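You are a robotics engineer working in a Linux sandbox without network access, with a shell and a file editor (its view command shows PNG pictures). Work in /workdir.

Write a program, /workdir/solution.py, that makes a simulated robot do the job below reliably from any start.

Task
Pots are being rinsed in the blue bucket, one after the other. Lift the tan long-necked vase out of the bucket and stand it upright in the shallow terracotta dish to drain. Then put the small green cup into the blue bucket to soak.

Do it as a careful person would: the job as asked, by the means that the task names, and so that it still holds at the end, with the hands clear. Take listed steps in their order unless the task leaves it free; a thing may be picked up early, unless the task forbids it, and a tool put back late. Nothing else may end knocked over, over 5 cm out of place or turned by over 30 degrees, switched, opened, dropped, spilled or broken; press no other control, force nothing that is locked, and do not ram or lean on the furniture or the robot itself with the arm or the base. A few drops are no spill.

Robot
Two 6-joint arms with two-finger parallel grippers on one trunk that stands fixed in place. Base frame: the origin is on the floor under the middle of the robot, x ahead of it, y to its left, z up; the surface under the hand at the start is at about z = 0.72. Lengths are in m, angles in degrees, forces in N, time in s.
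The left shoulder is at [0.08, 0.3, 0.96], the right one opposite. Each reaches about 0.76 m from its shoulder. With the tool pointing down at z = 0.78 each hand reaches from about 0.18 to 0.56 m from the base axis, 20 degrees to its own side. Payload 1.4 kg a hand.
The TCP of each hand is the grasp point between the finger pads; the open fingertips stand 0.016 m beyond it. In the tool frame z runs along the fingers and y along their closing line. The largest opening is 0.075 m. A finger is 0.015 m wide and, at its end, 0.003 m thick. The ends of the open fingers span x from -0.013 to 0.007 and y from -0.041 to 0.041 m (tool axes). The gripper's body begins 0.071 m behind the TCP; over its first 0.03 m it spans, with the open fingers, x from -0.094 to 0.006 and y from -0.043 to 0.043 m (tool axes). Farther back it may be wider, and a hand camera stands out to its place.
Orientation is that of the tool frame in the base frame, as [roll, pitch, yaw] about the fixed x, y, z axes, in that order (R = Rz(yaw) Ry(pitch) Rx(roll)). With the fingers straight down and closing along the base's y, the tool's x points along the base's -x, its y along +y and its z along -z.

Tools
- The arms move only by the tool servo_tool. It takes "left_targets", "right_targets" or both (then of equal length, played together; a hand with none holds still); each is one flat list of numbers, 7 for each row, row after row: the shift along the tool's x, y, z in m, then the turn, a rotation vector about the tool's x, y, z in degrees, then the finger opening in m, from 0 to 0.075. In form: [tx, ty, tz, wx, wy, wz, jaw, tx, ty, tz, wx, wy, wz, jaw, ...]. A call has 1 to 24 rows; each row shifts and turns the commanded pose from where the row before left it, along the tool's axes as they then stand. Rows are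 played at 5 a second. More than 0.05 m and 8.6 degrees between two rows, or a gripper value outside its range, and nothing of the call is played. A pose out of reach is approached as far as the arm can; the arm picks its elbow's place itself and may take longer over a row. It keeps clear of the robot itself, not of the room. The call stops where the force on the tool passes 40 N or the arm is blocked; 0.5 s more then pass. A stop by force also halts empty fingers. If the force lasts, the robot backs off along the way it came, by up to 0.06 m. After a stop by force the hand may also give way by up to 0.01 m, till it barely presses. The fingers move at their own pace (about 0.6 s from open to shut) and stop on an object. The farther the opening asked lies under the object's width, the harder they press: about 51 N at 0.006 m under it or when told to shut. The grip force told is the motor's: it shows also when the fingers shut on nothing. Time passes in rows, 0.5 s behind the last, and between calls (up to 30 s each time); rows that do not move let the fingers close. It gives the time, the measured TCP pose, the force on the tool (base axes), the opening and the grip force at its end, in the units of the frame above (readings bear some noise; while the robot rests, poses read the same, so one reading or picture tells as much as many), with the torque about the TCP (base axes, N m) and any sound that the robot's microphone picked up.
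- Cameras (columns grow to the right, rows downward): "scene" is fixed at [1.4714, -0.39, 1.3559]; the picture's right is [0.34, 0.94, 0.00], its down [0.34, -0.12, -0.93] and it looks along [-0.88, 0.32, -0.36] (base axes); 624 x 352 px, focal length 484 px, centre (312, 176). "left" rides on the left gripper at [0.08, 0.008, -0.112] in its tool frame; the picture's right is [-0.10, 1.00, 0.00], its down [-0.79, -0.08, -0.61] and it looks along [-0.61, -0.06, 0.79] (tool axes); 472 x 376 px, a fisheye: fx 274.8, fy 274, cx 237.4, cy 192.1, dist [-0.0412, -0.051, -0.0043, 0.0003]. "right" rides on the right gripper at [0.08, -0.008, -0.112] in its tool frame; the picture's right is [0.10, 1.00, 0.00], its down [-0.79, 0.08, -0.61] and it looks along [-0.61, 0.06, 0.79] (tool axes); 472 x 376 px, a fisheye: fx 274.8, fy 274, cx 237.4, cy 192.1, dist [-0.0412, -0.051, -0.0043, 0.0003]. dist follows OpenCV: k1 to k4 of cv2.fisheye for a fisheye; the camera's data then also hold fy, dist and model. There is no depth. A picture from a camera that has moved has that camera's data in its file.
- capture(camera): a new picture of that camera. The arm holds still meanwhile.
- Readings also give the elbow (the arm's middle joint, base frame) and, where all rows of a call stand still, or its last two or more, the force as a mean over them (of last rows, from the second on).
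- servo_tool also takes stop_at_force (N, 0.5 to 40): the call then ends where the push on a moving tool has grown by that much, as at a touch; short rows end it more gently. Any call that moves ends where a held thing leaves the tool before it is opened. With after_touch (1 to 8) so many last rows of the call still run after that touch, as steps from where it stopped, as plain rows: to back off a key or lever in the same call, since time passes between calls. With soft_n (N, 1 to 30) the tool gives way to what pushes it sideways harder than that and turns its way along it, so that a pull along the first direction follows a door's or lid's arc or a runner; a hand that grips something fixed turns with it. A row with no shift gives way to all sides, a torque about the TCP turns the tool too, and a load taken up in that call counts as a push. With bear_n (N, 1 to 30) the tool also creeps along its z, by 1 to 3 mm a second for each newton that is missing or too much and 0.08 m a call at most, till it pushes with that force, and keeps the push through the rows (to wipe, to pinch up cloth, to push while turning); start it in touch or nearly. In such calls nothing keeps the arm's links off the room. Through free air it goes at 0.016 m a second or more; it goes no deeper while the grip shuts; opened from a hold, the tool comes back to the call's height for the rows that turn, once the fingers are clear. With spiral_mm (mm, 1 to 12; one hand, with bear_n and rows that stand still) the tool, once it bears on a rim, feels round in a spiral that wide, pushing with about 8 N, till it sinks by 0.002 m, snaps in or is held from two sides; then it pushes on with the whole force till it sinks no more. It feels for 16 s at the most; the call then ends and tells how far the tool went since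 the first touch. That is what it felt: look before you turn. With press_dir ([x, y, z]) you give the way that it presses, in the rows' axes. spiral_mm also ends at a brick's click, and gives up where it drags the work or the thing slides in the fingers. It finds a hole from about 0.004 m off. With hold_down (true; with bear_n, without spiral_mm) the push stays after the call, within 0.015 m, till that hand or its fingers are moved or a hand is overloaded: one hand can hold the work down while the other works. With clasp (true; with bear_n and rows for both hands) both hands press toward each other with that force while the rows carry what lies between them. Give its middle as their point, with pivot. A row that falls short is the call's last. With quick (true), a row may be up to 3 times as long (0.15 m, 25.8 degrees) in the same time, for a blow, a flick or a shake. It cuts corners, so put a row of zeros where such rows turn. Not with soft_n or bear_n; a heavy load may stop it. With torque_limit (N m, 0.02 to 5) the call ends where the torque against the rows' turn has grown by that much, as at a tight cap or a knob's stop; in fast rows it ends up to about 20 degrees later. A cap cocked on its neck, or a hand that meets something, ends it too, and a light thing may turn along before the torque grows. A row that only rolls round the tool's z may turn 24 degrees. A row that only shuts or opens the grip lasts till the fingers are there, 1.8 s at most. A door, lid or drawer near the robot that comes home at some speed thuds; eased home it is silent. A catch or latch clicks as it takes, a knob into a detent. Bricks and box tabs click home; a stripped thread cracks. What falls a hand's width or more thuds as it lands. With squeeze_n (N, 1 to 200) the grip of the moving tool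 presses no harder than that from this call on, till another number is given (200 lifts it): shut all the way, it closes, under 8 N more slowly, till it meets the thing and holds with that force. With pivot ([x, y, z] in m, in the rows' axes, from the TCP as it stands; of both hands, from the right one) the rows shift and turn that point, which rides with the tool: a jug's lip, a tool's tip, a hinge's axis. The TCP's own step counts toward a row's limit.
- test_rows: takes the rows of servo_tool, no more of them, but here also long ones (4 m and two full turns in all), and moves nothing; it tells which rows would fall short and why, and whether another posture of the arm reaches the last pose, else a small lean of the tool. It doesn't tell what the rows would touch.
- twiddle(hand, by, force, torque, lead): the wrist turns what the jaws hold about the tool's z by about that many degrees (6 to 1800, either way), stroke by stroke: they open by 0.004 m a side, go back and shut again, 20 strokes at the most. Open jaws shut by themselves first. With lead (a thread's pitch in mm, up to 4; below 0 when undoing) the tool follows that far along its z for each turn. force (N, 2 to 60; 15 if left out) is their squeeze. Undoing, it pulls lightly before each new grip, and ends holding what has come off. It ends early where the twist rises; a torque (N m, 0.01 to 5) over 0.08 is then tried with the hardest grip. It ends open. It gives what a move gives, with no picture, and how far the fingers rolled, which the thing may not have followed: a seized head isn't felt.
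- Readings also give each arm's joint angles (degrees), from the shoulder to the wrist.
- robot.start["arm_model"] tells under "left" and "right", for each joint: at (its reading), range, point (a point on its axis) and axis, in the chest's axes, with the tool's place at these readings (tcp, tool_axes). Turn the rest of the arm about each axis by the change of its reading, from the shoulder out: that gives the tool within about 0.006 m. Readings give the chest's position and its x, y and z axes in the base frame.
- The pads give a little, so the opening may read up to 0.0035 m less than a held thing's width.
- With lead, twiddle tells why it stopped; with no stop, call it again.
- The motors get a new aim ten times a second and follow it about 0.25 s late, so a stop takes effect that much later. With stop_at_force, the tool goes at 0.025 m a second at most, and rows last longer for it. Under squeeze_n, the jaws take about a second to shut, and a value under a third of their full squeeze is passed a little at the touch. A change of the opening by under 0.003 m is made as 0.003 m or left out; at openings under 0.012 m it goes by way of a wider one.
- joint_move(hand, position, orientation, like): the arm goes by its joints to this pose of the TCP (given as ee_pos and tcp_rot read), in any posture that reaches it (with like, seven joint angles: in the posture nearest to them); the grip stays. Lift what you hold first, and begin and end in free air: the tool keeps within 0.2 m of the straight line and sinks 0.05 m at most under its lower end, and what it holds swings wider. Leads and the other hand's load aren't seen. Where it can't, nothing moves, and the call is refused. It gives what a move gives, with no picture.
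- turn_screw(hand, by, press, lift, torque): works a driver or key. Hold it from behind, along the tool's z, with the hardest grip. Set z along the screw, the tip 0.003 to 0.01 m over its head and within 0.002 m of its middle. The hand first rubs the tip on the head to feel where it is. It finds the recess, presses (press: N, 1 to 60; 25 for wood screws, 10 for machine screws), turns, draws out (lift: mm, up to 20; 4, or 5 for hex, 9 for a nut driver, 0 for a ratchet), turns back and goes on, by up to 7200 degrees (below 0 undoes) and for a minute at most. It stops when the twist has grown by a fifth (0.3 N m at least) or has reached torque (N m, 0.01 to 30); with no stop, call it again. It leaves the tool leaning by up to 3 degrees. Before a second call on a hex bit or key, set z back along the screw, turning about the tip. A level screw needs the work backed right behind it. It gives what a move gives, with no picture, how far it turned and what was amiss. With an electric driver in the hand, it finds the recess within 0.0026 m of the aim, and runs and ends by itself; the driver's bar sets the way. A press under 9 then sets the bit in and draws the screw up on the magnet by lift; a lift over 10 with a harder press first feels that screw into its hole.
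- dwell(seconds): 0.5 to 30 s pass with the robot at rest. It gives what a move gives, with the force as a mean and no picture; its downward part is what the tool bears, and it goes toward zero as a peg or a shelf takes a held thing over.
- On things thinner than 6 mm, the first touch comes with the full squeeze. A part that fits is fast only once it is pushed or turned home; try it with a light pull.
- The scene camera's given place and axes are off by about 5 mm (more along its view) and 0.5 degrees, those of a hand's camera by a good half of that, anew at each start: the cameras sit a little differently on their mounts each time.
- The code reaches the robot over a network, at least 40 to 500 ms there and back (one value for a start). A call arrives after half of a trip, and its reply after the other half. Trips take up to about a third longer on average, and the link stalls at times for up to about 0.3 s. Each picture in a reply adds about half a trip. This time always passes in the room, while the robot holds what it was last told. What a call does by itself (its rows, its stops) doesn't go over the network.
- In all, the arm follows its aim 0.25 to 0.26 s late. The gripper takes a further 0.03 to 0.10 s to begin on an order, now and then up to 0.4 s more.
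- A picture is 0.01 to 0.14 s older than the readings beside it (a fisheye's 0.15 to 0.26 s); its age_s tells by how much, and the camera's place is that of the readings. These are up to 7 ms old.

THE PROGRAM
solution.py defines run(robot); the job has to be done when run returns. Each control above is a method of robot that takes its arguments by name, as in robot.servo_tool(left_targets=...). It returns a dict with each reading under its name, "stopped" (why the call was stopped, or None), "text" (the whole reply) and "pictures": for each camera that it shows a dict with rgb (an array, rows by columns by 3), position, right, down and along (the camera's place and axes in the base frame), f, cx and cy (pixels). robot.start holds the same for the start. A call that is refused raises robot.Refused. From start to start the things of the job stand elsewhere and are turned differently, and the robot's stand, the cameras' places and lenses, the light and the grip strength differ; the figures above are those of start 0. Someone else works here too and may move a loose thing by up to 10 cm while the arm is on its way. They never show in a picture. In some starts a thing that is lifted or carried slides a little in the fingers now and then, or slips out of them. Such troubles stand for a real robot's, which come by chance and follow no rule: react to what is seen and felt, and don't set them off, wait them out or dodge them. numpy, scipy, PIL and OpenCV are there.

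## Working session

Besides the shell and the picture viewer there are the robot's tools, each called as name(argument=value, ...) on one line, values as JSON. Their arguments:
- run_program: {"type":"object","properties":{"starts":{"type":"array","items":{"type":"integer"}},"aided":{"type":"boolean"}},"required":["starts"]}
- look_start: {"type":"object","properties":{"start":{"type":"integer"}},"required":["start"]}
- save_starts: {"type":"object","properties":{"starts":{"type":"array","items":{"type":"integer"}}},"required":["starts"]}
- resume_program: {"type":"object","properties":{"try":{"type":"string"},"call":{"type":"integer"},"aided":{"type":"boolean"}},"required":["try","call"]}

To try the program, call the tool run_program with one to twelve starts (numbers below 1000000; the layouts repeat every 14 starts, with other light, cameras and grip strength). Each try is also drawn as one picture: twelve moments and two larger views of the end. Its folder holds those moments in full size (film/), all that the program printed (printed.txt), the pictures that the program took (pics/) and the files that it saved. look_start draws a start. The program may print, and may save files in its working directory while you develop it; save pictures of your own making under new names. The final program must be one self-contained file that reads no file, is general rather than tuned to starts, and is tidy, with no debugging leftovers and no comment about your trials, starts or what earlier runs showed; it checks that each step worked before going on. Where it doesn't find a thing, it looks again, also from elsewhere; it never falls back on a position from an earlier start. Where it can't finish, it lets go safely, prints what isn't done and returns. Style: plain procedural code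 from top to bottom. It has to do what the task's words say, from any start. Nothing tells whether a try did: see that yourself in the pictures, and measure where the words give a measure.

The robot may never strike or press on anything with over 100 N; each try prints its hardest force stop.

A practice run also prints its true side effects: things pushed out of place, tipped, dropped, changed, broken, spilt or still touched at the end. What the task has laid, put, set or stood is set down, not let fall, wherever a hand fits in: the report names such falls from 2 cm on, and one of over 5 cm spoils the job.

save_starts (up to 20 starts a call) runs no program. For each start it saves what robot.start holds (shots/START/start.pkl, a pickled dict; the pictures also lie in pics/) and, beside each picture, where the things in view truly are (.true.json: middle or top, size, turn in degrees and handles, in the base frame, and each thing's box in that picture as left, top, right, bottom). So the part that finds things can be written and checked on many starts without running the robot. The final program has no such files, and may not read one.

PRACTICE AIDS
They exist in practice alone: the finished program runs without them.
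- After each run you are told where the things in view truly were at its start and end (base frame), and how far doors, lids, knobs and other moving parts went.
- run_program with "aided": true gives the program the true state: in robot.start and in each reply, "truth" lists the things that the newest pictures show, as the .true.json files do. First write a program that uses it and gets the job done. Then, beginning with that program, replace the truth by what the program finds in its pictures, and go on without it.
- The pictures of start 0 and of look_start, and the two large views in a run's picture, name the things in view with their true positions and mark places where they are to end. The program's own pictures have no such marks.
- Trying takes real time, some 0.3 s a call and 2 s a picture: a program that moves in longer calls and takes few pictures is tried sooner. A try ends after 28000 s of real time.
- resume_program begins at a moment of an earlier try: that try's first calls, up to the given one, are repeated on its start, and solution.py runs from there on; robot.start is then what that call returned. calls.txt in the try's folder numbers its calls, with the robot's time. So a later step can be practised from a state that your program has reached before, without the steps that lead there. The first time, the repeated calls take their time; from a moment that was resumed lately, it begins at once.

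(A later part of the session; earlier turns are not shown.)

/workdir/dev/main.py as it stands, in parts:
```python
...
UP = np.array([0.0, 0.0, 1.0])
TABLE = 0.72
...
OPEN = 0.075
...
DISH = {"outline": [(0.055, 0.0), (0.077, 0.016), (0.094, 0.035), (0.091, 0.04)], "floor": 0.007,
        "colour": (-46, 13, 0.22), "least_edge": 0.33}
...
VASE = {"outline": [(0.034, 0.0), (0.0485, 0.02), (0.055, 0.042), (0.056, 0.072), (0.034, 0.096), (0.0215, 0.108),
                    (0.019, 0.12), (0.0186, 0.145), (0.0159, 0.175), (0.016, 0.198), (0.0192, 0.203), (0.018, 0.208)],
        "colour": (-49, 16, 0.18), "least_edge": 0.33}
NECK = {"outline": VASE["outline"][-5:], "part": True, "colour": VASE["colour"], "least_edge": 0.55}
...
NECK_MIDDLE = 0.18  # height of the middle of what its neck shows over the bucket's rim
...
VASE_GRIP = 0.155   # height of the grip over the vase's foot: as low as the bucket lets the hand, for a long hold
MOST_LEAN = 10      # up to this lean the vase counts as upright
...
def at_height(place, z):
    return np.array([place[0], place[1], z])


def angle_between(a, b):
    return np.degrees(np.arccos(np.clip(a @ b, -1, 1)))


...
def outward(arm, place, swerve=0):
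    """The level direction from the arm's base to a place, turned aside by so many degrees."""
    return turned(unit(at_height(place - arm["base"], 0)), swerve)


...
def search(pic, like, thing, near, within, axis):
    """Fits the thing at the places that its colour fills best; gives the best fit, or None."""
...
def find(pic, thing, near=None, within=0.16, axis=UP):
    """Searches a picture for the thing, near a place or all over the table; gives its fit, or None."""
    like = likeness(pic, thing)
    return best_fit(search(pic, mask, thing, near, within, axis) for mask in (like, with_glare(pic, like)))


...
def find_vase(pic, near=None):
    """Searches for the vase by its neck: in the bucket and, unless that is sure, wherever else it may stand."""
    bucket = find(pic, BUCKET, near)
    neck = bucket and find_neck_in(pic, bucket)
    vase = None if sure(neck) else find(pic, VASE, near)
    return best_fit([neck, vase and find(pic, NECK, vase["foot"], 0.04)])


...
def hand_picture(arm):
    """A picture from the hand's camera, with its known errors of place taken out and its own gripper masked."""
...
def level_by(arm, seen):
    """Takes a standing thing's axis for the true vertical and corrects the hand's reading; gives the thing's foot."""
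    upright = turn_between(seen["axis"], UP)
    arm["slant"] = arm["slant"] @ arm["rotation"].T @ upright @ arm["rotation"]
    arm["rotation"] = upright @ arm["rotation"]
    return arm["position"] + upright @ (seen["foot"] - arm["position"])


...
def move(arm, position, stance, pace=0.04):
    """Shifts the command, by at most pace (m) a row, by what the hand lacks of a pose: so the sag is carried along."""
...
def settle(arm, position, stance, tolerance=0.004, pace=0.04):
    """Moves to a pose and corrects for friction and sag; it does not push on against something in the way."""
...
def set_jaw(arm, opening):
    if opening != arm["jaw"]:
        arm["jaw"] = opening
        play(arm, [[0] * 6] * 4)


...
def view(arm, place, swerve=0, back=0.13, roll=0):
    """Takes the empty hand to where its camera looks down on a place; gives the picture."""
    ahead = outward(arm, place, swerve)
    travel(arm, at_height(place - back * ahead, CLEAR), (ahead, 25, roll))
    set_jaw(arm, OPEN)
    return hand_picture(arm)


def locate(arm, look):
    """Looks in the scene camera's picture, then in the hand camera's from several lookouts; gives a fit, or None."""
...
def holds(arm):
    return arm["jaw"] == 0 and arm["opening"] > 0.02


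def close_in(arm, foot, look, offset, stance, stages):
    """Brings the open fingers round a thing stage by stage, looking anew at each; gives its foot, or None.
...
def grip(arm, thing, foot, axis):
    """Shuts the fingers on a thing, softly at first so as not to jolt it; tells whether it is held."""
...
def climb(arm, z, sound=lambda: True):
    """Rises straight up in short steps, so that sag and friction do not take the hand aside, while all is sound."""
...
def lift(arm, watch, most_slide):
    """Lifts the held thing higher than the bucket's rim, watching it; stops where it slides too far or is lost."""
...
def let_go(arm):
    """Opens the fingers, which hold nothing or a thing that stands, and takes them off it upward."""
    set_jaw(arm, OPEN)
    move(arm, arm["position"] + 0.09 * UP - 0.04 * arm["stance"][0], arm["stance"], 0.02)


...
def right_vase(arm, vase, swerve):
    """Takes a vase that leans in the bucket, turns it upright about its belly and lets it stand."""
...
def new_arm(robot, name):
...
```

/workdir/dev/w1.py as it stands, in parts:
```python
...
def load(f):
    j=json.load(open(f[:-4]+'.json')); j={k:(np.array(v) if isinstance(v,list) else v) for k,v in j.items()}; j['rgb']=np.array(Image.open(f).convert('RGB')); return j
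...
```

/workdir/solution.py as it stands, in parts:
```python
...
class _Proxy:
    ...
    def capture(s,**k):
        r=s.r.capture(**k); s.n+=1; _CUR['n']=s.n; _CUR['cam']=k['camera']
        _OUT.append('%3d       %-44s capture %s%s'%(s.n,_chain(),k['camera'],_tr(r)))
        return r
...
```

```bash
cd /workdir && ls dev; cat dev/t_close3.py | head -120; sed -n 20,26p runs/047_start67/calls.txt | cut -c1-400
```

```text
base.py
bench.py
bench_v4.pkl
bench_v5a.pkl
bench_v5b.pkl
bench_v5c.pkl
c1.py
c2.py
cam.py
cmp.py
col.py
dbg.py
e1.py
e10.py
e11.py
e12.py
e13.py
e14.py
e15.py
e16.py
e17.py
e18.py
e2.py
e3.py
e4.py
e5.py
e6.py
e7.py
e8.py
e9.py
ev.py
f1.py
f2.py
f3.py
f4.py
f5.py
f6.py
f7.py
f8.py
f9.py
g1.py
h.py
kin.py
low.py
m1.py
main.py
main_v1.py
main_v2.py
main_v3.py
main_v4.py
main_v5.py
mkset.py
set
sheet.py
sheet_a.png
sheet_b.png
sm
stress.py
t1.py
t2.py
t3.py
t4.py
t_close.py
t_close2.py
t_close3.py
t_lib.py
t_low.py
tr
vis.py
w1.py
w2.py
w3.py
wrap.py
z.png
z2.png

def run(robot):
    out=open('res.txt','w'); T={}
    class P:
        start=robot.start
        def servo_tool(s,**k): return s.note(robot.servo_tool(**k))
        def capture(s,**k): return s.note(robot.capture(**k))
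        def note(s,r):
            for t in r.get('truth') or []: T[t['name']]=t
            return r
    p=P(); p.note(robot.start); arm=new_arm(p,'left')
    dish=locate(arm,lambda pic:find(pic,DISH))['foot']
    level_by(arm,find(view(arm,dish),DISH,at_height(dish,TABLE)))
    tub=lambda:np.array(T['small slop tub']['centre']); V=lambda:T['long-necked vase']
    rng=np.random.default_rng(int(robot.start['left_ee_pos'][0]*1e4)); cam=None; foot=None
    def look(foot):
        n=find(hand_picture(arm),NECK,foot,0.03)
        return None if n is None or angle_between(n['axis'],UP)>10 else n['foot']+NECK_MIDDLE*(n['axis']-UP)
    k=0
    for it in range(100):
        if k>=60 or T['small slop tub']['tilt']>5 or not 0.33<tub()[0]<0.62 or abs(tub()[1])>0.14: break
        if foot is None:
            vase=find_vase(view(arm,tub(),rng.choice([0,15,-15]),0.1),at_height(tub(),TABLE))
            if vase is None: continue
            if angle_between(vase['axis'],UP)>MOST_LEAN:
                right_vase(arm,vase,0); print('righted',V()['tilt'],file=out,flush=True); continue
            ah=outward(arm,vase['foot']); st=(ah,60); side=np.cross(UP,ah)
            foot=close_in(arm,vase['foot']+NECK_MIDDLE*(vase['axis']-UP),look,NECK_MIDDLE*UP,st,[(0.09,0.085,15),(0.05,0.02,0)])
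        else:
            settle(arm,foot+NECK_MIDDLE*UP,st,0.003,0.02); foot=look(foot)
        if foot is None:
            let_go(arm); continue
        off=0 if k%2==0 else rng.choice([-0.005,0.005])
        set_jaw(arm,0.06)
        goal=foot+VASE_GRIP*UP+(off-(cam or 0))*side
        settle(arm,goal,st,0.0015,0.02)
        d=arm['position']-foot
        t0=tub(); v0=np.array(V()['centre']); tilt0=V()['tilt']
        grip(arm,VASE,foot,UP); t1=tub(); v1=np.array(V()['centre']); tilt1=V()['tilt']
        n=lambda a:int(round(np.linalg.norm(a)*1000))
        if cam is None:
            set_jaw(arm,0.05); set_jaw(arm,OPEN); t2=tub(); settle(arm,foot+NECK_MIDDLE*UP,st,0.003,0.02); f=look(foot)
            if f is not None:
                grip(arm,VASE,f,UP); g=look(f)
                if g is not None: cam=(g-arm['position'])@arm['rotation'][:,1]
                print('cam',cam,file=out)
        set_jaw(arm,OPEN); t2=tub()
        print('T',k,'%.0f %.1f'%(off*1000,(d@side+(cam or 0))*1000),'%.0f %.0f'%((v0-t0)@side*1000,(v1-v0)@side*1000),n(t1-t0),n(t2-t1),tilt0,tilt1,V()['tilt'],file=out,flush=True)
        k+=1; foot=foot+t2-t0
        if V()['tilt']>9:
            let_go(arm); foot=None
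20 30.1 s servo_tool
21 31.6 s servo_tool
22 32.7 s servo_tool
23 33.8 s servo_tool
24 34.9 s servo_tool
25 36.2 s servo_tool
26 37.3 s servo_tool
```

```bash
cd /workdir && cat > dev/null.py <<'E'
def run(robot):
    for r in (robot.start, robot.dwell(seconds=1), robot.capture(camera='scene')):
        for t in r.get('truth') or []:
            if t['name'] in ('small slop tub','long-necked vase'): print(t['name'][:6],t['centre'],t['tilt'],t['foot_top_z'],{k:v for k,v in t.items() if 'ml' in k or 'water' in k or 'liquid' in k})
E
cp dev/null.py solution.py
```

```text
(no output)
```

resume_program(try="047_start67", call=22, aided=true)

```text
start 67: the program ran to its end; ended at 35 s after 2 calls; force stops 0; side effects: neck vase is still touched; picture: runs/048_start67/film.png
truly, at the start (base frame, m): long-necked vase middle [0.45, -0.035, 0.829], turned -90.0 degrees; terracotta dish middle [0.489, 0.305, 0.74], turned 57.0 degrees; green cup middle [0.568, -0.155, 0.751], turned -172.0 degrees; small slop tub middle [0.45, -0.033, 0.795], turned -90.0 degrees; wooden rib middle [0.433, -0.452, 0.723], turned -90.0 degrees; rubber kidney rib middle [0.629, -0.285, 0.723], turned -110.0 degrees; water pail middle [0.678, 0.308, 0.907], turned -90.0 degrees; wooden modeling stick middle [0.595, -0.443, 0.724], turned -85.0 degrees; throwing sponge middle [0.63, -0.09, 0.732]; wheel speed knob middle [0.672, 0.515, 0.836], turned to 0.0 degrees (shut 0.0, open 200.0); banding wheel head middle [0.73, -0.473, 0.796], turned to -0.0 degrees (shut 0.0, open 360.0); wheel direction switch middle [0.653, 0.597, 0.828], turned to 14.0 degrees (shut 14.0, open -14.0); banding wheel middle [0.73, -0.473, 0.749], turned -90.0 degrees; wheel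 power switch middle [0.638, 0.656, 0.828], turned to 14.0 degrees (shut 14.0, open -14.0)
truly, at the end (base frame, m): long-necked vase middle [0.45, -0.034, 0.829], turned -90.0 degrees; terracotta dish middle [0.489, 0.305, 0.74], turned 57.0 degrees; green cup middle [0.568, -0.155, 0.751], turned -172.0 degrees; small slop tub middle [0.45, -0.033, 0.795], turned -90.0 degrees; wooden rib middle [0.433, -0.452, 0.723], turned -90.0 degrees; throwing sponge middle [0.63, -0.09, 0.732]; rubber kidney rib middle [0.629, -0.285, 0.723], turned -110.0 degrees; wooden modeling stick middle [0.595, -0.443, 0.724], turned -85.0 degrees; small porcelain lump middle [0.75, 0.051, 0.75]; banding wheel head middle [0.73, -0.473, 0.796], turned to -0.0 degrees (shut 0.0, open 360.0); banding wheel middle [0.73, -0.473, 0.749], turned -90.0 degrees; water pail middle [0.678, 0.308, 0.907], turned -90.0 degrees
truly, parts that move: wheel speed knob turns from 0 (shut) to 200 (open) degrees: 0 at the start, 0 to 0 on the way, 0 at the end; banding wheel head turns from 0 (shut) to 360 (open) degrees: -0 at the start, -0 to -0 on the way, -0 at the end; wheel direction switch turns from 14 (shut) to -14 (open) degrees: 14 at the start, 14 to 14 on the way, 14 at the end; wheel power switch turns from 14 (shut) to -14 (open) degrees: 14 at the start, 14 to 14 on the way, 14 at the end
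long-n [0.45, -0.034, 0.829] 3 [0.722, 0.937] {}
small  [0.45, -0.033, 0.795] 0 [0.72, 0.87] {}
long-n [0.45, -0.034, 0.829] 3 [0.722, 0.937] {}
small  [0.45, -0.033, 0.795] 0 [0.72, 0.87] {}
long-n [0.45, -0.034, 0.829] 3 [0.722, 0.937] {}
small  [0.45, -0.033, 0.795] 0 [0.72, 0.87] {}
```

resume_program(try="047_start67", call=24, aided=true)

```text
start 67: the program ran to its end; ended at 37 s after 2 calls; force stops 0; side effects: neck vase is still touched; something was spilt; picture: runs/049_start67/film.png
truly, at the start (base frame, m): long-necked vase middle [0.45, -0.035, 0.829], turned -90.0 degrees; terracotta dish middle [0.489, 0.305, 0.74], turned 57.0 degrees; green cup middle [0.568, -0.155, 0.751], turned -172.0 degrees; small slop tub middle [0.45, -0.033, 0.795], turned -90.0 degrees; wooden rib middle [0.433, -0.452, 0.723], turned -90.0 degrees; rubber kidney rib middle [0.629, -0.285, 0.723], turned -110.0 degrees; water pail middle [0.678, 0.308, 0.907], turned -90.0 degrees; wooden modeling stick middle [0.595, -0.443, 0.724], turned -85.0 degrees; throwing sponge middle [0.63, -0.09, 0.732]; wheel speed knob middle [0.672, 0.515, 0.836], turned to 0.0 degrees (shut 0.0, open 200.0); banding wheel head middle [0.73, -0.473, 0.796], turned to -0.0 degrees (shut 0.0, open 360.0); wheel direction switch middle [0.653, 0.597, 0.828], turned to 14.0 degrees (shut 14.0, open -14.0); banding wheel middle [0.73, -0.473, 0.749], turned -90.0 degrees; wheel power switch middle [0.638, 0.656, 0.828], turned to 14.0 degrees (shut 14.0, open -14.0)
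truly, at the end (base frame, m): long-necked vase middle [0.446, -0.03, 0.834], turned -89.0 degrees; terracotta dish middle [0.489, 0.305, 0.74], turned 57.0 degrees; green cup middle [0.568, -0.155, 0.751], turned -172.0 degrees; small slop tub middle [0.448, -0.032, 0.795], turned -87.0 degrees; wooden rib middle [0.433, -0.452, 0.723], turned -90.0 degrees; throwing sponge middle [0.63, -0.09, 0.732]; rubber kidney rib middle [0.629, -0.285, 0.723], turned -110.0 degrees; wooden modeling stick middle [0.595, -0.443, 0.724], turned -85.0 degrees; small porcelain lump middle [0.75, 0.051, 0.75]; banding wheel head middle [0.73, -0.473, 0.796], turned to -0.0 degrees (shut 0.0, open 360.0); water pail middle [0.678, 0.308, 0.907], turned -90.0 degrees
truly, parts that move: wheel speed knob turns from 0 (shut) to 200 (open) degrees: 0 at the start, 0 to 0 on the way, 0 at the end; banding wheel head turns from 0 (shut) to 360 (open) degrees: -0 at the start, -0 to -0 on the way, -0 at the end; wheel direction switch turns from 14 (shut) to -14 (open) degrees: 14 at the start, 14 to 14 on the way, 14 at the end; wheel power switch turns from 14 (shut) to -14 (open) degrees: 14 at the start, 14 to 14 on the way, 14 at the end
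long-n [0.446, -0.03, 0.832] 2 [0.727, 0.938] {}
small  [0.448, -0.032, 0.795] 0 [0.72, 0.87] {}
long-n [0.446, -0.03, 0.834] 2 [0.728, 0.939] {}
small  [0.448, -0.032, 0.795] 0 [0.72, 0.87] {}
long-n [0.446, -0.03, 0.834] 2 [0.728, 0.939] {}
small  [0.448, -0.032, 0.795] 0 [0.72, 0.87] {}
```

```bash
cd /workdir && ls -d runs/04[0-5]*; head -30 runs/045_start*/res.txt | cut -c1-60 | paste - - - | head -50; python3 - <<'E'
import json,glob
for f in sorted(glob.glob('/workdir/shots/*/*scene*.true.json')+glob.glob('/workdir/shots/*/pics/*scene*.true.json'))[:3]:
    d=json.load(open(f)); d=d if isinstance(d,list) else d.get('things',d)
    for t in d:
        if t['name'] in('long-necked vase','small slop tub'): print(t)
E
dev/tr 047_start67 110 | sed -n 1,32p | grep find
```

```text
runs/040_start16
runs/040_start37
runs/040_start48
runs/040_start54
runs/040_start57
runs/041_start16
runs/041_start37
runs/041_start48
runs/041_start54
runs/041_start57
runs/042_start54
runs/043_start54
runs/044_start48
runs/045_start46
runs/045_start51
runs/045_start53
runs/045_start56
==> runs/045_start46/res.txt <==	cam 0.0038191781522480947	T 0 0 4.2 -2 2 0 0 2 2 3
T 1 5 5.3 2 2 0 0 3 2 2	T 2 0 -0.8 4 0 0 0 2 2 2	T 3 -5 -4.2 4 -3 0 0 2 3 3
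T 4 0 0.9 1 0 0 0 3 3 3	T 5 5 5.3 1 3 0 0 3 3 3	T 6 0 0.2 5 1 0 0 3 3 3
T 7 5 5.1 5 2 1 0 3 3 2	T 8 0 -0.0 6 0 1 0 2 3 3	T 9 5 4.7 -0 2 0 0 3 2 2
T 10 0 -1.0 2 -1 0 0 2 2 2	T 11 -5 -5.5 1 -1 0 0 2 2 2	T 12 0 0.5 -0 1 0 0 2 3 3
T 13 5 5.2 1 5 1 0 3 2 3	T 14 0 0.3 5 0 0 0 3 3 3	T 15 -5 -5.3 5 -2 0 0 3 2 2
T 16 0 0.5 3 2 0 0 2 2 2	T 17 5 4.9 5 6 9 23 2 2 26	righted 12
righted 2	T 18 0 -0.8 2 -2 0 0 2 4 3	T 19 5 5.2 -0 3 0 0 3 2 2
T 20 0 -0.4 3 -1 0 0 2 2 2	T 21 5 5.0 2 1 2 0 2 1 2	T 22 0 -1.0 -0 0 0 0 2 2 2
T 23 -5 -4.2 -0 -1 0 0 2 3 3	T 24 0 0.4 -2 1 0 0 3 2 2	T 25 5 5.1 -0 4 0 0 2 3 3
T 26 0 -0.5 3 -1 0 0 3 3 3		==> runs/045_start51/res.txt <==
cam 0.0023477832038399315	T 0 0 2.1 -2 1 0 0 2 2 2	T 1 5 5.7 -0 4 0 0 2 3 3
T 2 0 -1.0 3 -1 0 0 3 2 2	T 3 -5 -5.3 2 -3 0 0 2 2 2	T 4 0 -0.6 -1 0 0 0 2 2 2
T 5 -5 -4.1 -1 -3 0 0 2 2 3	T 6 0 -0.2 -4 0 0 0 3 3 3	T 7 -5 -5.7 -4 -3 0 0 3 3 2
T 8 0 0.0 -5 0 0 0 3 3 3	T 9 5 5.1 -5 3 0 0 3 3 3	T 10 0 -0.7 -1 -2 0 0 3 3 3
T 11 -5 -4.8 -4 -2 0 0 3 3 3	T 12 0 -0.2 -6 0 0 0 3 3 3	T 13 -5 -4.1 -7 -2 1 0 3 3 2
T 14 0 0.2 -7 -0 1 0 3 2 2	T 15 5 5.6 -6 3 0 0 2 1 1	T 16 0 -0.2 -3 -3 0 0 1 2 2
T 17 5 5.0 -6 4 0 0 2 2 3	T 18 0 -0.4 -3 -2 0 0 2 2 2	T 19 5 5.1 -4 4 0 0 2 3 2
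T 20 0 0.4 -1 -2 0 0 2 2 2	T 21 5 5.4 -3 4 0 0 2 3 3	T 22 0 0.8 1 -1 0 0 3 3 2
T 23 5 5.3 1 3 0 0 2 3 3	T 24 0 -0.2 4 0 0 0 3 2 2	T 25 -5 -5.3 4 -3 0 0 2 2 2
T 26 0 0.0 1 1 0 0 2 3 3	T 27 5 4.9 3 3 0 0 3 4 3	T 28 0 -0.3 5 1 0 0 3 2 2
	==> runs/045_start53/res.txt <==	cam 0.0010927381334421126
T 0 0 0.2 -2 0 0 0 2 2 3	T 1 -5 -5.0 -2 -3 0 0 3 3 3	T 2 0 -0.7 -5 1 0 0 3 2 2
T 3 -5 -5.1 -4 -2 0 0 2 3 3	T 4 0 -0.2 -6 0 0 0 3 3 3	T 5 5 4.5 -6 3 0 0 3 3 3
T 6 0 -1.0 -3 -3 0 0 3 3 3	T 7 -5 -5.1 -6 -2 0 0 3 4 3	T 8 0 0.3 -7 1 0 0 3 3 3
T 9 5 5.4 -6 3 0 0 3 2 2	T 10 0 0.2 -2 -1 0 0 2 2 2	T 11 -5 -4.7 -3 -4 0 0 2 3 3
T 12 0 -0.2 -6 -1 0 0 3 3 3	T 13 -5 -6.2 -6 -2 0 0 3 4 2	T 14 0 0.1 -5 0 0 0 3 3 3
T 15 5 4.5 -5 2 0 0 3 2 2	T 16 0 -0.8 -3 -1 0 0 2 3 3	T 17 -5 -5.6 -4 -2 0 0 3 4 3
T 18 0 0.1 -6 -1 0 0 3 3 3	T 19 -5 -4.3 -7 -2 1 0 3 4 2	T 20 0 -0.0 -5 0 0 0 3 2 2
T 21 -5 -4.9 -5 -2 1 0 2 4 3	T 22 0 0.7 -6 0 0 0 3 3 3	T 23 5 5.4 -6 3 0 0 3 2 3
T 24 0 -0.6 -3 -1 0 0 3 3 3	T 25 5 4.1 -3 1 0 0 3 2 3	T 26 0 -0.8 -2 -1 1 0 3 3 3
T 27 5 5.5 -4 2 0 0 3 2 2	T 28 0 0.2 -2 -1 0 0 2 2 3	
==> runs/045_start56/res.txt <==	cam 0.0009649649053791236	T 0 0 0.6 -1 0 0 0 2 2 3
T 1 -5 -5.1 1 -3 0 0 3 3 2	T 2 0 -0.1 1 0 0 0 3 3 3	T 3 -5 -4.9 1 -3 0 0 3 4 3
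T 4 0 -0.4 -1 0 0 0 3 3 3	T 5 -5 -5.8 -1 -3 0 0 3 5 3	T 6 0 0.6 4 0 0 0 3 3 3
T 7 5 4.8 4 2 0 0 3 3 3	T 8 0 -0.9 6 -1 0 0 3 3 3	T 9 5 5.9 4 3 0 0 3 4 3
T 10 0 -0.7 6 -1 0 0 3 3 3	T 11 -5 -5.4 6 -1 0 0 3 3 3	T 12 0 0.3 4 1 0 0 3 3 3
T 13 -5 -6.0 6 -3 0 0 3 2 3	T 14 0 0.6 3 1 0 0 3 3 3	T 15 -5 -5.2 4 -1 0 0 3 3 3
T 16 0 0.2 4 1 0 0 3 3 3	T 17 -5 -5.4 4 -2 0 0 3 2 3	T 18 0 -0.3 2 2 0 0 3 3 3
T 19 5 4.7 4 -1 4 11 3 3 29	righted 8	T 20 0 -0.7 -2 -1 0 0 8 8 7
T 21 5 5.2 -1 4 0 0 7 7 7	T 22 0 0.6 3 0 0 0 7 7 7	T 23 -5 -4.8 3 -3 0 0 7 4 3
T 24 0 -0.0 0 1 0 0 3 3 3	T 25 5 5.0 1 4 0 0 3 3 1	T 26 0 -0.9 2 0 0 0 1 1 1
T 27 5 5.1 2 4 0 0 1 2 2		
{'name': 'long-necked vase', 'centre': [0.439, -0.032, 0.829], 'size': [0.112, 0.112, 0.208], 'yaw': -90.0, 'tilt': 2, 'foot_top_z': [0.722, 0.936], 'box': [294, 180, 312, 218]}
{'name': 'small slop tub', 'centre': [0.439, -0.03, 0.795], 'size': [0.14, 0.14, 0.15], 'yaw': -90.0, 'tilt': 0, 'foot_top_z': [0.72, 0.87], 'box': [276, 195, 333, 272]}
{'name': 'long-necked vase', 'centre': [0.45, -0.001, 0.829], 'size': [0.112, 0.112, 0.208], 'yaw': -90.0, 'tilt': 2, 'foot_top_z': [0.722, 0.936], 'box': [299, 169, 324, 216]}
{'name': 'small slop tub', 'centre': [0.45, 0.001, 0.795], 'size': [0.14, 0.14, 0.15], 'yaw': -90.0, 'tilt': 0, 'foot_top_z': [0.72, 0.87], 'box': [277, 184, 345, 276]}
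{'name': 'long-necked vase', 'centre': [0.416, -0.032, 0.829], 'size': [0.112, 0.112, 0.208], 'yaw': -90.0, 'tilt': 2, 'foot_top_z': [0.722, 0.936], 'box': [289, 173, 318, 222]}
{'name': 'small slop tub', 'centre': [0.416, -0.03, 0.795], 'size': [0.14, 0.14, 0.15], 'yaw': -90.0, 'tilt': 0, 'foot_top_z': [0.72, 0.87], 'box': [269, 188, 337, 281]}
 find DISH: [0.478 0.291 0.72 ] err ax [ 0. -0.] e0.54 f0.63 d5.1
 find BUCKET: [ 0.446 -0.044 0.72 ] err ax [-0. -0.] e0.95 f0.86 d4.0
 find NECK: [ 0.457 -0.045 0.724] err ax [-4.6 -0. ] e0.94 f0.98 d5.5
 find NECK: [ 0.467 -0.045 0.725] err ax [-9. 0.3] e0.92 f0.98 d5.5
 find NECK: [ 0.443 -0.046 0.724] err ax [-0. -0.] e0.95 f0.98 d5.5
 => find_neck_in (array([ 0.448, -0.043, 0.724]), array([-0.02, -0.01, 1. ]))
 => find_vase (array([ 0.448, -0.043, 0.724]), array([-0.02, -0.01, 1. ]))
 find DISH: [0.489 0.307 0.727] err ax [-1.3 -1. ] e1.00 f1.00 d3.5
 find DISH: [0.477 0.291 0.72 ] err ax [ 0. -0.] e0.55 f0.65 d5.1
 find BUCKET: [ 0.442 -0.034 0.72 ] err ax [ 1.4 -1.1] e0.80 f0.60 d1.9
 find NECK: [ 0.43 -0.025 0.731] err ax [ 3.5 -3.5] e0.98 f1.00 d5.3
 find NECK: [ 0.42 -0.014 0.732] err ax [ 7.8 -7.8] e0.89 f1.00 d6.4
 find NECK: [ 0.443 -0.037 0.73 ] err ax [ 0.1 -0. ] e1.00 f1.00 d5.0
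 => find_neck_in (array([ 0.443, -0.034, 0.73 ]), array([ 0. , -0.02, 1. ]))
 => find_vase (array([ 0.443, -0.034, 0.73 ]), array([ 0. , -0.02, 1. ]))
 find NECK: [ 0.446 -0.036 0.73 ] err ax [-0.7 -0.2] e1.00 f1.00 d4.8
 find NECK: [ 0.451 -0.036 0.726] err ax [-0.4 -0.5] e1.00 f1.00 d4.0
 find NECK: [ 0.454 -0.038 0.727] err ax [-0.8 -0.1] e0.98 f1.00 d2.0
```

```bash
cd /workdir && python3 - <<'E'
import glob,re
tot=0
for d in sorted(glob.glob('runs/0[234]*')):
    try: L=open(d+'/trace.txt').read().split('\n')
    except: continue
    if not any('tub(' in l for l in L): continue
    last=None; out=[]; n=0; k=0
    for l in L:
        m=re.search(r'tub\(([-\d.]+) ([-\d.]+) z([-\d.]+) t(\d+)',l)
        isl=bool(re.search(r' lift/climb +l ',l))
        if isl:
            k+=1
            if k==1: n+=1
        elif re.search(r'grip +l |grasp +l ',l): k=0
        if m:
            p=[float(x) for x in m.groups()]
            if last and isl and 'STOP' not in l:
                dd=((p[0]-last[0])**2+(p[1]-last[1])**2)**.5*1000
                if dd>1.5 or p[3]>0: out.append('k%d:%.0fmm t%d'%(k,dd,p[3]))
            last=p
    tot+=n
    if out: print(d[5:],n,out)
print(tot)
E
```

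```text
037_start46 1 ['k2:9mm t0', 'k3:9mm t0']
038_start46 1 ['k1:3mm t0', 'k2:5mm t0']
19
```

```bash
cd /workdir && grep -l -E "[0-9] ml" runs/*/trace.txt runs/*/printed.txt runs/*/*.txt 2>/dev/null | sort -u | head; grep -h -o -E "TEXT.*" runs/04[67]*/trace.txt | cut -c1-200 | sort | uniq -c | sort -rn | head; for s in 63 69 73; do echo == $s; dev/tr 047_start$s 200 | grep -B5 -A1 -m1 "left hand): the held" | grep -v find | cut -c1-200; done; ls runs/042_start54 runs/044_start48; tail -20 runs/044_start48/solution.py
```

```text
      3 TEXT ['stopped in row 4 (right hand): the held thing left the tool; the commanded pose is now the measured one']
      3 TEXT ['stopped in row 4 (left hand): the held thing left the tool; the commanded pose is now the measured one']
== 63
 60 79.1 lift/climb l 0.369 0.027 0.896 lag 10 -8 24 o0.0370 Fz-5
 61 80.5 lift/climb l 0.368 0.028 0.910 lag 14 -12 35 o0.0367 Fz-8
 grip VASE len 0.1558 NOFIT?
 63 82.3 lift/climb l 0.371 0.025 0.931 lag 14 -12 39 o0.0366 Fz-8
 grip VASE len 0.1565 
 65 83.8 lift/climb l 0.384 0.015 0.987 lag 3 -3 9 o0.0000 Fz-1 STOP stopped in row 4 (left hand): the held thing left the tool; the commanded pose is now the measured one TEXT ['stopped in row 4 (lef
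 => lift False
== 69
 grip VASE len 0.1542 
 34 45.7 lift/climb l 0.506 -0.007 0.950 lag 13 -10 48 o0.0374 Fz-7
 grip VASE len 0.1541 
 36 47.7 lift/climb l 0.506 -0.009 0.973 lag 11 -9 49 o0.0374 Fz-6
 grip VASE len 0.1541 
 38 49.6 lift/climb l 0.513 -0.014 1.029 lag 1 -3 18 o0.0000 Fz-2 STOP stopped in row 4 (left hand): the held thing left the tool; the commanded pose is now the measured one TEXT ['stopped in row 4 (l
 => lift False
== 73
 27 34.1 lift/climb l 0.546 0.070 0.897 lag 13 -8 38 o0.0381 Fz-5
 28 35.5 lift/climb l 0.545 0.070 0.912 lag 15 -9 49 o0.0380 Fz-7
 grip VASE len 0.1538 NOFIT?
 30 37.2 lift/climb l 0.546 0.069 0.936 lag 15 -8 49 o0.0380 Fz-7
 grip VASE len 0.1542 
 32 39.7 lift/climb l 0.560 0.062 0.987 lag 3 -2 24 o0.0000 Fz0 STOP stopped in row 4 (left hand): the held thing left the tool; the commanded pose is now the measured one TEXT ['stopped in row 4 (lef
 => lift False
runs/042_start54:
calls.txt
film
film.png
pics
printed.txt
solution.py

runs/044_start48:
calls.txt
film
film.png
pics
printed.txt
solution.py
def run(robot):
    def show(r):
        print(r.get('t'),[(t['name'][:9],t['centre'],t['tilt'],t['foot_top_z'][0]) for t in r.get('truth') or [] if t['name'] in('long-necked vase','small slop tub')])
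    show(robot.capture(camera='scene'))
    r=robot.servo_tool(left_targets=[0,0,0,0,0,0,0.06]*3)
    show(robot.capture(camera='scene'))
    robot.dwell(seconds=2)
    show(robot.capture(camera='scene'))
```

```bash
cd /workdir && for s in 65 64 70; do echo == $s; dev/tr 047_start$s 110 | sed 's/sink_cup\//sc\//; s/grasp_cup\//gc\//' | awk '/=> drain_vase/{f=1} f' | grep -E "close_in \[|gc/grip|enter_bucket \[|=> lower|BUCKET|sc/set_jaw|sc/lower" | awk '/sc\/lower/{a[n++%3]=$0; next} /=> lower/{for(i=0;i<3;i++)print a[(n+i)%3]} {print}' | head -$([ $s = 65 ] && echo 40 || echo 14); done
```

```text
== 65
 find BUCKET: [ 0.456 -0.02 0.719] err ax [-0. 0.] e0.87 f0.85 d3.7
 find BUCKET: [ 0.426 -0.048 0.7 ] err ax [0.2 1.7] e0.69 f0.86 d5.0
 => close_in [ 0.626 -0.185 0.703]
 87 120.8 gc/grip r 0.621 -0.185 0.759 lag -1 -1 -5 o0.0485 Fz1
 88 122.3 gc/grip r 0.621 -0.185 0.759 lag -1 -1 -5 o0.0479 Fz2
 find BUCKET: [ 0.452 -0.036 0.703] err ax [0.6 0.8] e0.85 f0.79 d3.1
 find BUCKET: [ 0.458 -0.034 0.703] err ax [ 0.7 -0.6] e0.89 f0.87 d2.4
 find BUCKET: [ 0.461 -0.034 0.703] err ax [-0.6 -0.7] e0.63 f0.86 d1.6
 => enter_bucket [ 0.459 -0.036 0.704]
121 160.4 sc/lower r 0.472 -0.028 0.801 lag 3 1 -1 o0.0469 Fz1
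122 161.7 sc/lower r 0.474 -0.027 0.788 lag 2 1 -3 o0.0469 Fz2
123 162.8 sc/lower r 0.477 -0.025 0.786 lag -2 -2 -10 o0.0469 Fz4
 => lower 0.022
 find BUCKET: [ 0.459 -0.034 0.701] err ax [ 0.3 -0.1] e0.68 f0.84 d3.1
 find BUCKET: [ 0.461 -0.036 0.703] err ax [0.2 0.3] e0.86 f0.91 d2.2
 find BUCKET: [ 0.463 -0.036 0.702] err ax [-0.9 -0.5] e0.67 f0.83 d1.6
 => enter_bucket [ 0.46 -0.037 0.702]
146 192.5 sc/lower r 0.472 -0.028 0.799 lag 4 0 -1 o0.0467 Fz1
147 193.8 sc/lower r 0.472 -0.028 0.784 lag 4 0 -2 o0.0467 Fz1
148 194.8 sc/lower r 0.477 -0.025 0.782 lag 1 -3 -7 o0.0467 Fz2
 => lower 0.02
 find BUCKET: [ 0.46 -0.034 0.7 ] err ax [ 0.6 -0. ] e0.69 f0.86 d3.0
 find BUCKET: [ 0.466 -0.036 0.703] err ax [-0.2 0.4] e0.83 f0.96 d2.2
 find BUCKET: [ 0.465 -0.033 0.703] err ax [-0.5 -0.7] e0.71 f0.79 d1.6
 => enter_bucket [ 0.463 -0.035 0.703]
170 223.2 sc/lower r 0.475 -0.027 0.803 lag 5 1 -0 o0.0464 Fz0
171 224.5 sc/lower r 0.477 -0.025 0.785 lag 4 1 -0 o0.0464 Fz2
172 225.6 sc/lower r 0.480 -0.023 0.785 lag 1 -2 -7 o0.0464 Fz3
 => lower 0.022
173 227.2 sc/set_jaw r 0.483 -0.022 0.785 lag -2 -3 -8 o0.0524 Fz2
 find BUCKET: [ 0.462 -0.043 0.701] err ax [ 0.5 -0. ] e0.63 f0.51 d2.3
== 64
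 find BUCKET: [ 0.463 -0.03 0.72 ] err ax [-0. -0.] e0.86 f0.97 d3.6
 find BUCKET: NONE
 => close_in [ 0.688 -0.134 0.733]
 83 125.4 gc/grip r 0.688 -0.136 0.787 lag -2 2 -6 o0.0480 Fz1
 84 127.0 gc/grip r 0.689 -0.136 0.787 lag -2 2 -6 o0.0471 Fz1
 find BUCKET: [ 0.446 -0.015 0.731] err ax [-0.3 -0.2] e0.87 f0.84 d2.0
 find BUCKET: [ 0.445 -0.012 0.729] err ax [ 0.2 -0.1] e0.77 f0.95 d2.3
 find BUCKET: [ 0.445 -0.011 0.728] err ax [-1.1 -1.3] e0.85 f0.71 d1.4
 => enter_bucket [ 0.442 -0.016 0.728]
117 167.9 sc/lower r 0.455 -0.005 0.813 lag 2 1 -1 o0.0471 Fz2
118 169.1 sc/lower r 0.455 -0.006 0.807 lag 2 0 -3 o0.0471 Fz1
119 170.2 sc/lower r 0.457 -0.004 0.807 lag -0 -2 -8 o0.0471 Fz3
 => lower 0.016
 find BUCKET: [ 0.442 -0.019 0.731] err ax [0.4 0.8] e0.82 f0.85 d2.5
== 70
 find BUCKET: [ 0.436 -0.029 0.721] err ax [-0. -0.] e0.73 f0.99 d3.9
 find BUCKET: [ 0.454 -0.029 0.725] err ax [-3.2 0.5] e1.10 f0.85 d3.4
 => close_in [ 0.615 -0.133 0.726]
 84 103.7 gc/grip r 0.616 -0.133 0.780 lag -2 0 -4 o0.0486 Fz1
 85 105.1 gc/grip r 0.616 -0.133 0.781 lag -1 0 -4 o0.0476 Fz1
 find BUCKET: [ 0.443 -0.022 0.729] err ax [0.4 0.4] e0.90 f0.89 d2.0
 find BUCKET: [ 0.448 -0.016 0.725] err ax [-0.5 -0.6] e0.66 f0.91 d2.5
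 find BUCKET: [ 0.445 -0.017 0.726] err ax [-1.1 -0.9] e0.87 f0.71 d1.3
 => enter_bucket [ 0.442 -0.021 0.726]
116 137.9 sc/lower r 0.453 -0.013 0.805 lag 4 5 2 o0.0476 Fz1
117 138.9 sc/lower r 0.457 -0.009 0.804 lag 2 3 -2 o0.0479 Fz1
118 139.8 sc/lower r 0.458 -0.008 0.804 lag -2 -0 -7 o0.0476 Fz4
 => lower 0.018
 find BUCKET: [ 0.441 -0.025 0.728] err ax [0.5 0.5] e0.91 f0.86 d2.3
```

```bash
cd /workdir && cat dev/t_lib.py | head -50; echo ------; cat dev/t_low.py | head -60; grep -n -E "park/|=> drain_vase|=> lift True" runs/047_start65/trace.txt | cut -c1-90
```

```text
def _cup(r,name='green cup'):
    c=[t for t in r.get('truth') or [] if t['name']==name]
    return np.array(c[0]['centre']) if c else np.full(3,np.nan)
class _P:
    def __init__(s,r): s.r=r; s.start=r.start; s.last=r.start
    def servo_tool(s,**k): s.last=s.r.servo_tool(**k); return s.last
    def capture(s,**k): return s.r.capture(**k)
def _arm(robot,name,jaw,stance):
    y=0.3 if name=='left' else -0.3
    arm={'robot':_P(robot),'name':name,'jaw':jaw,'slant':np.eye(3),'stance':stance,'base':np.array([0.06,y,0.96]),'shoulder_out':0.02,
         'length':np.hypot(0.119,0.2357)+np.hypot(0.2421,0.0706),'wrist':np.array([-0.042,0,-0.2407])}
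    take_readings(arm,robot.start); arm['aim']=arm['position'],arm['rotation']
    return arm
def _show(arm,tag,n=5,thing='green cup'):
    r=arm['robot'].last; h=arm['name']; p=arm['position']
    o=[_cup(r,thing)]+[_cup(arm['robot'].capture(camera='scene'),thing) for i in range(n)]
    print(tag,r.get('t'),p.round(3),'J',np.round(r.get(h+'_joint angles',[0]*7))[[1,3,4]],'STOP' if r.get('stopped') else '',' '.join('%.0f/%.0f'%((c-p)[:2]@outward(arm,p)[:2]*1000,(c-p)[2]*1000) for c in o))
------
"""Stands the vase from the bucket in the dish, then sets the cup down in the bucket."""
import cv2
import numpy as np
from scipy.ndimage import maximum_filter
from scipy.spatial.transform import Rotation

UP = np.array([0.0, 0.0, 1.0])
TABLE = 0.72
CLEAR = 1.0         # at this height an empty hand passes over the things of the job
SAG = 0.03          # how far a loaded hand may hang under its command
OPEN = 0.075
SWERVES = (0,)   # one for each attempt: how far aside the hand then faces, to see things anew

# The things are all round. Each has an outline (radius, height over its foot), a colour (the hue, hue tolerance and
# least saturation of (log R/G, log B/G), taken against the table's) and a least share of its edge that must be seen.
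BUCKET = {"outline": [(0.056, 0.0), (0.067, 0.125), (0.0695, 0.15)], "floor": 0.004,
          "colour": (139, 35, 0.18), "least_edge": 0.33}
DISH = {"outline": [(0.055, 0.0), (0.077, 0.016), (0.094, 0.035), (0.091, 0.04)], "floor": 0.007,
        "colour": (-46, 13, 0.22), "least_edge": 0.33}
CUP = {"outline": [(0.0215, 0.0), (0.0248, 0.01), (0.0247, 0.059), (0.023, 0.062)],
       "colour": (-98, 12, 0.2), "least_edge": 0.33}
VASE = {"outline": [(0.034, 0.0), (0.0485, 0.02), (0.055, 0.042), (0.056, 0.072), (0.034, 0.096), (0.0215, 0.108),
                    (0.019, 0.12), (0.0186, 0.145), (0.0159, 0.175), (0.016, 0.198), (0.0192, 0.203), (0.018, 0.208)],
        "colour": (-49, 16, 0.18), "least_edge": 0.33}
NECK = {"outline": VASE["outline"][-5:], "part": True, "colour": VASE["colour"], "least_edge": 0.55}
BELLY = 0.055       # height of the middle of the vase's belly
RIM_RADIUS, RIM_HEIGHT = BUCKET["outline"][-1]
CUP_HEIGHT = CUP["outline"][-1][1]
CARRY = RIM_HEIGHT + 0.03

# Corners of one finger (tool axes; y counts outward from its pad), of the gripper's body and of its camera.
FINGER = [(-0.008, 0, 0.018), (0.002, 0, 0.018), (0.002, 0.004, 0.018), (0.004, 0.04, -0.056), (0.006, 0, -0.066),
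          (-0.07, 0, -0.066), (-0.07, 0.036, -0.066)]
BODY = [(x, y, z) for x in (-0.094, 0.008) for y in (-0.047, 0.047) for z in (-0.066, -0.16)]
CAMERA = [(0.09, y, z) for y in (-0.03, 0.03) for z in (-0.095, -0.135)]

NECK_MIDDLE = 0.18
VASE_GRIP = 0.15    # height of the grip over the vase's foot: near the lip, so that the hand stays over the bucket
MOST_LEAN = 10      # up to this lean the vase counts as upright
VASE_TILT = 60      # tilt of the fingers from straight down
CUP_GRIP = 0.055    # near the rim, so that the cup reaches the bucket's floor
CUP_TILT = 38       # at this tilt the fingers' bases and the camera's bracket let the hand deepest into the bucket
LYING_TILT = 20     # steep, so that the fingers get round the girth of a lying cup
CUP_AHEAD = 0.004   # how far the cup's axis lies ahead of the TCP
IN_BUCKET = 0.016   # how far the TCP lies beyond the bucket's axis, to make room for the gripper's body


# ---------------------------------------------------------------- geometry

def unit(v):
    return v / (np.linalg.norm(v, axis=-1, keepdims=True) + 1e-12)


def apart(a, b):
    """The level distance between two places."""
    return np.linalg.norm(a[:2] - b[:2])


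def at_height(place, z):
    return np.array([place[0], place[1], z])
77:         => lift True
113:         => drain_vase True
114: 71  92.5 park/travel/settle                           l 0.305 0.373 1.023 lag  -4  -0
173:         => lift True
288:186 249.0 park/travel/settle                           r 0.297 -0.371 1.025 lag   2  -
```

```bash
cd /workdir && dev/tr 047_start63 100 | grep -v find | sed -n 12,40p; ls runs/047_start63/pics | head -30 | tr '\n' ' '
```

```text
 15 20.4 grasp_vase/close_in/settle l 0.385 0.013 0.913 lag 2 -1 -1 o0.0750 Fz-1
 16 21.4 grasp_vase/close_in/settle l 0.385 0.013 0.913 lag -0 2 -4 o0.0750 Fz1
 17 22.4 grasp_vase/close_in/settle l 0.383 0.015 0.910 lag -1 2 -4 o0.0750 Fz1
 => close_in [0.382 0.015 0.729]
 19 24.6 grasp_vase/set_jaw l 0.383 0.015 0.909 lag -1 2 -4 o0.0600 Fz1
 20 25.8 grasp_vase/settle l 0.382 0.015 0.885 lag -1 2 -4 o0.0600 Fz2
 21 28.8 grasp_vase/grip l 0.382 0.017 0.883 lag -0 0 -3 o0.0376 Fz2
 22 30.2 grasp_vase/grip l 0.382 0.017 0.883 lag -0 0 -3 o0.0372 Fz1
 => grip True
 23 31.2 lift/climb l 0.381 0.018 0.884 lag 1 -1 5 o0.0372 Fz-4
 24 32.2 lift/climb l 0.380 0.020 0.887 lag 3 -3 9 o0.0372 Fz-5
 25 33.2 lift/climb l 0.379 0.019 0.889 lag 6 -5 15 o0.0372 Fz-6
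 26 34.2 lift/climb l 0.380 0.019 0.892 lag 8 -8 21 o0.0372 Fz-5
 27 35.2 lift/climb l 0.379 0.018 0.895 lag 11 -9 26 o0.0372 Fz-4
 28 37.1 lift/climb l 0.389 0.011 0.938 lag 3 -3 8 o0.0352 Fz-3
 grip VASE len 0.2038 
 => lift False
 30 38.9 put_back/lower l 0.387 0.012 0.938 lag -2 2 3 o0.0352 Fz-4
 31 39.9 put_back/lower l 0.384 0.015 0.939 lag -4 4 -3 o0.0352 Fz-2
 32 40.9 put_back/lower l 0.383 0.016 0.936 lag -5 4 -5 o0.0352 Fz-1
 33 41.9 put_back/lower l 0.382 0.016 0.935 lag -4 5 -9 o0.0352 Fz2
 => lower 0.002
 34 43.5 put_back/let_go/set_jaw l 0.381 0.016 0.934 lag -4 5 -8 o0.0750 Fz1
 35 46.0 put_back/let_go l 0.346 0.048 1.009 lag 1 -0 7 o0.0750 Fz-3
 => locate (array([0.422, 0.223, 0.72 ]), array([ 0., -0., 1.]))
 => locate (array([0.359, 0.031, 0.72 ]), array([ 0., -0., 1.]))
 38 52.5 view/travel/settle l 0.298 0.249 1.003 lag 2 0 2 o0.0750 Fz-3
 => level_by [0.411 0.229 0.725]
 41 55.5 view/travel/settle l 0.284 0.103 1.000 lag 3 -5 2 o0.0750 Fz-2
000_left.json 000_left.png 000_right.json 000_right.png 000_scene.json 000_scene.png 001_scene.json 001_scene.png 002_scene.json 002_scene.png 006_left.json 006_left.png 007_scene.json 007_scene.png 009_left.json 009_left.png 012_left.json 012_left.png 015_left.json 015_left.png 021_left.json 021_left.png 035_left.json 035_left.png 043_scene.json 043_scene.png 044_scene.json 044_scene.png 047_left.json 047_left.png 
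```

```bash
cd /workdir && for r in 040_start37 041_start16 037_start46; do echo == $r; dev/tr $r 160 | grep -E "^ ?[0-9]+ .*(lift/climb l|grasp_vase/.* l .* o0.03)" | head -12 | sed 's/lift\/climb//; s/grasp_vase\///'; done
```

```text
== 040_start37
== 041_start16
 19 35.6 grasp/shut_jaw l 0.452 0.021 0.872 lag -3 2 -5 o0.0390 Fz2 vase(0.452 0.021 z0.722 t3)
 20 37.3 grasp/shut_jaw l 0.452 0.021 0.872 lag -3 2 -5 o0.0386 Fz1
 21 38.6  l 0.451 0.022 0.872 lag -2 1 3 o0.0386 Fz-2 vase(0.450 0.022 z0.722 t3)
 22 40.0  l 0.449 0.023 0.875 lag 1 -1 8 o0.0386 Fz-4 vase(0.448 0.023 z0.725 t3)
 23 41.3  l 0.449 0.024 0.876 lag 4 -3 14 o0.0384 Fz-3 vase(0.448 0.023 z0.726 t3)
 24 42.6  l 0.449 0.023 0.878 lag 7 -5 20 o0.0384 Fz-5 vase(0.447 0.023 z0.728 t3)
 25 43.9  l 0.448 0.023 0.882 lag 10 -7 25 o0.0384 Fz-6 vase(0.447 0.023 z0.730 t3)
 26 45.2  l 0.449 0.023 0.885 lag 13 -8 30 o0.0384 Fz-6 vase(0.448 0.023 z0.734 t3)
 27 46.8  l 0.448 0.025 0.900 lag 16 -11 40 o0.0382 Fz-7 vase(0.446 0.024 z0.749 t3)
 29 49.1  l 0.452 0.022 0.923 lag 15 -11 43 o0.0382 Fz-6 vase(0.451 0.021 z0.772 t2)
 31 51.3  l 0.454 0.019 0.947 lag 13 -9 44 o0.0382 Fz-6 vase(0.453 0.018 z0.797 t2)
 33 53.5  l 0.451 0.021 0.972 lag 14 -9 45 o0.0378 Fz-6 vase(0.451 0.021 z0.820 t2)
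== 037_start46
 14 19.6 grasp/shut_jaw l 0.546 0.012 0.911 lag -0 1 -2 o0.0363 Fz1 vase(0.556 0.014 z0.725 t3) tub(0.556 0.011 z0.720 t0)
 15 21.1 grasp/shut_jaw l 0.546 0.012 0.911 lag -0 1 -2 o0.0356 Fz0
 16 22.1  l 0.542 0.014 0.908 lag 3 -1 9 o0.0356 Fz2 vase(0.552 0.015 z0.723 t2) tub(0.556 0.012 z0.720 t0)
 17 23.1  l 0.544 0.010 0.917 lag 4 2 8 o0.0360 Fz-4 vase(0.558 0.010 z0.731 t2) tub(0.563 0.006 z0.720 t0)
 18 24.2  l 0.541 0.014 0.911 lag 8 -0 22 o0.0356 Fz-1 vase(0.551 0.014 z0.726 t2) tub(0.556 0.011 z0.720 t0)
 19 25.4  l 0.542 0.014 0.915 lag 10 -1 26 o0.0360 Fz-4 vase(0.553 0.014 z0.729 t2) tub(0.557 0.011 z0.720 t0)
 20 26.4  l 0.546 0.014 0.920 lag 10 -3 29 o0.0356 Fz-4 vase(0.558 0.015 z0.733 t3) tub(0.556 0.011 z0.720 t0)
 21 27.5  l 0.543 0.015 0.918 lag 12 -6 39 o0.0356 Fz-4 vase(0.555 0.016 z0.731 t2)
 22 28.5  l 0.545 0.013 0.924 lag 12 -6 42 o0.0356 Fz-6 vase(0.557 0.015 z0.736 t2)
 23 29.9  l 0.543 0.015 0.939 lag 15 -9 52 o0.0356 Fz-7 vase(0.553 0.017 z0.751 t2)
 25 31.6  l 0.546 0.013 0.962 lag 13 -8 55 o0.0356 Fz-7 vase(0.558 0.014 z0.773 t2)
 27 33.3  l 0.548 0.010 0.988 lag 11 -6 54 o0.0356 Fz-6 vase(0.561 0.012 z0.799 t2)
```

```bash
cd /workdir && cat > dev/t_lift.py <<'E'

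import pickle
def run(robot):
    T={}; LOG=[]; S={'tag':None}
    class P:
        start=robot.start
        def servo_tool(s,**k):
            r=s.note(robot.servo_tool(**k))
            LOG.append((S['tag'],r['t'],np.array(r['left_ee_pos']),arm['aim'][0].copy(),r['left_opening'],dict(T['long-necked vase']),dict(T['small slop tub']),r['stopped']))
            return r
        def capture(s,**k): return s.note(robot.capture(**k))
        def note(s,r):
            for t in r.get('truth') or []: T[t['name']]=t
            return r
    p=P(); p.note(robot.start); arm=new_arm(p,'left')
    dish=locate(arm,lambda pic:find(pic,DISH))['foot']
    level_by(arm,find(view(arm,dish),DISH,at_height(dish,TABLE)))
    tub=lambda:np.array(T['small slop tub']['centre']); V=lambda:T['long-necked vase']
    rng=np.random.default_rng(int(robot.start['left_ee_pos'][0]*1e4)); foot=None
    def look(foot):
        n=find(hand_picture(arm),NECK,foot,0.03)
        return None if n is None or angle_between(n['axis'],UP)>10 else n['foot']+NECK_MIDDLE*(n['axis']-UP)
    k=0
    try:
      for it in range(20):
        if k>=GRIPS or T['small slop tub']['tilt']>5 or not 0.33<tub()[0]<0.62 or abs(tub()[1])>0.14: break
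        S['tag']=('approach',k,0)
        if foot is None:
            vase=find_vase(view(arm,tub(),0,0.1),at_height(tub(),TABLE))
            if vase is None: continue
            if angle_between(vase['axis'],UP)>MOST_LEAN:
                right_vase(arm,vase,0); continue
            ah=outward(arm,vase['foot']); st=(ah,60)
            foot=close_in(arm,vase['foot']+NECK_MIDDLE*(vase['axis']-UP),look,NECK_MIDDLE*UP,st,[(0.09,0.085,15),(0.05,0.02,0)])
        else:
            settle(arm,foot+NECK_MIDDLE*UP,st,0.003,0.02); foot=look(foot)
        if foot is None:
            let_go(arm); continue
        set_jaw(arm,0.06); settle(arm,foot+VASE_GRIP*UP,st,0.0015,0.02)
        t0=tub(); S['tag']=('grip',k,0)
        if not grip(arm,VASE,foot,UP): foot=None; continue
        home=arm['position']; aim0=arm['aim']; t1=tub()
        for c in range(3):
            var=VARS[rng.integers(len(VARS))]; S['tag']=(var,k,c)
            if var=='A': climb(arm,arm['position'][2]+0.03)
            else: move(arm,arm['position']+0.078*UP+0.018*ah,st,0.02)
            if not holds(arm): break
            S['tag']=('down',k,c); here=home+at_height(tub()-t1,0)
            move(arm,here-0.038*UP-0.018*ah,st,0.015)
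            if not holds(arm): break
            settle(arm,here,st,0.002,0.02)
        if not holds(arm): print('slip-out at',S['tag']); break
        S['tag']=('open',k,0); set_jaw(arm,OPEN)
        k+=1; foot=foot+tub()-t0
        if V()['tilt']>9:
            let_go(arm); foot=None
    finally: pickle.dump(LOG,open('lift.pkl','wb'))
    print(k,'grips')
GRIPS=6; VARS='AB'
E
cat dev/main.py dev/t_lift.py > solution.py
cat > dev/l1.py <<'E'
import pickle,glob,sys,numpy as np,itertools,collections
R=collections.defaultdict(list)
for d in sorted(sum([glob.glob('/workdir/runs/'+a) for a in sys.argv[1:]],[])):
    L=pickle.load(open(d+'/lift.pkl','rb')); prev=L[0]; s=''
    for tag,g in itertools.groupby(L,key=lambda l:l[0]):
        g=list(g); seq=[prev]+g
        c=np.array([l[6]['centre'] for l in seq])*1000; y=np.array([l[6]['yaw'] for l in seq])
        net=np.linalg.norm(c[-1]-c[0]); mx=np.linalg.norm(np.diff(c,axis=0),axis=1).max(); dy=abs(y[-1]-y[0]); my=np.abs(np.diff(y)).max()
        off=(np.array(g[-1][5]['centre'])*1000-c[-1])[:2]
        R[tag[0]].append((net,mx,dy,my,len(g),(g[-1][2]-prev[2])[2]*1000,np.linalg.norm((g[-1][2]-prev[2])[:2])*1000))
        s+=tag[0][0]+('(%.0f,%.0f)'%(mx,my) if mx>1.5 or my>1.5 else '')
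        prev=g[-1]
    print(d.split('/')[-1],s)
for k,v in R.items():
    v=np.array(v); print(k,len(v),'net>1.5:',(v[:,0]>1.5).sum(),'step>1.5:',(v[:,1]>1.5).sum(),'yaw>1.5:',(v[:,2]>1.5).sum(),'calls',v[:,4].mean().round(1),'rise',v[:,5].mean().round(),v[:,5].std().round(),'aside',v[:,6].mean().round(1))
E
```

```text
(no output)
```

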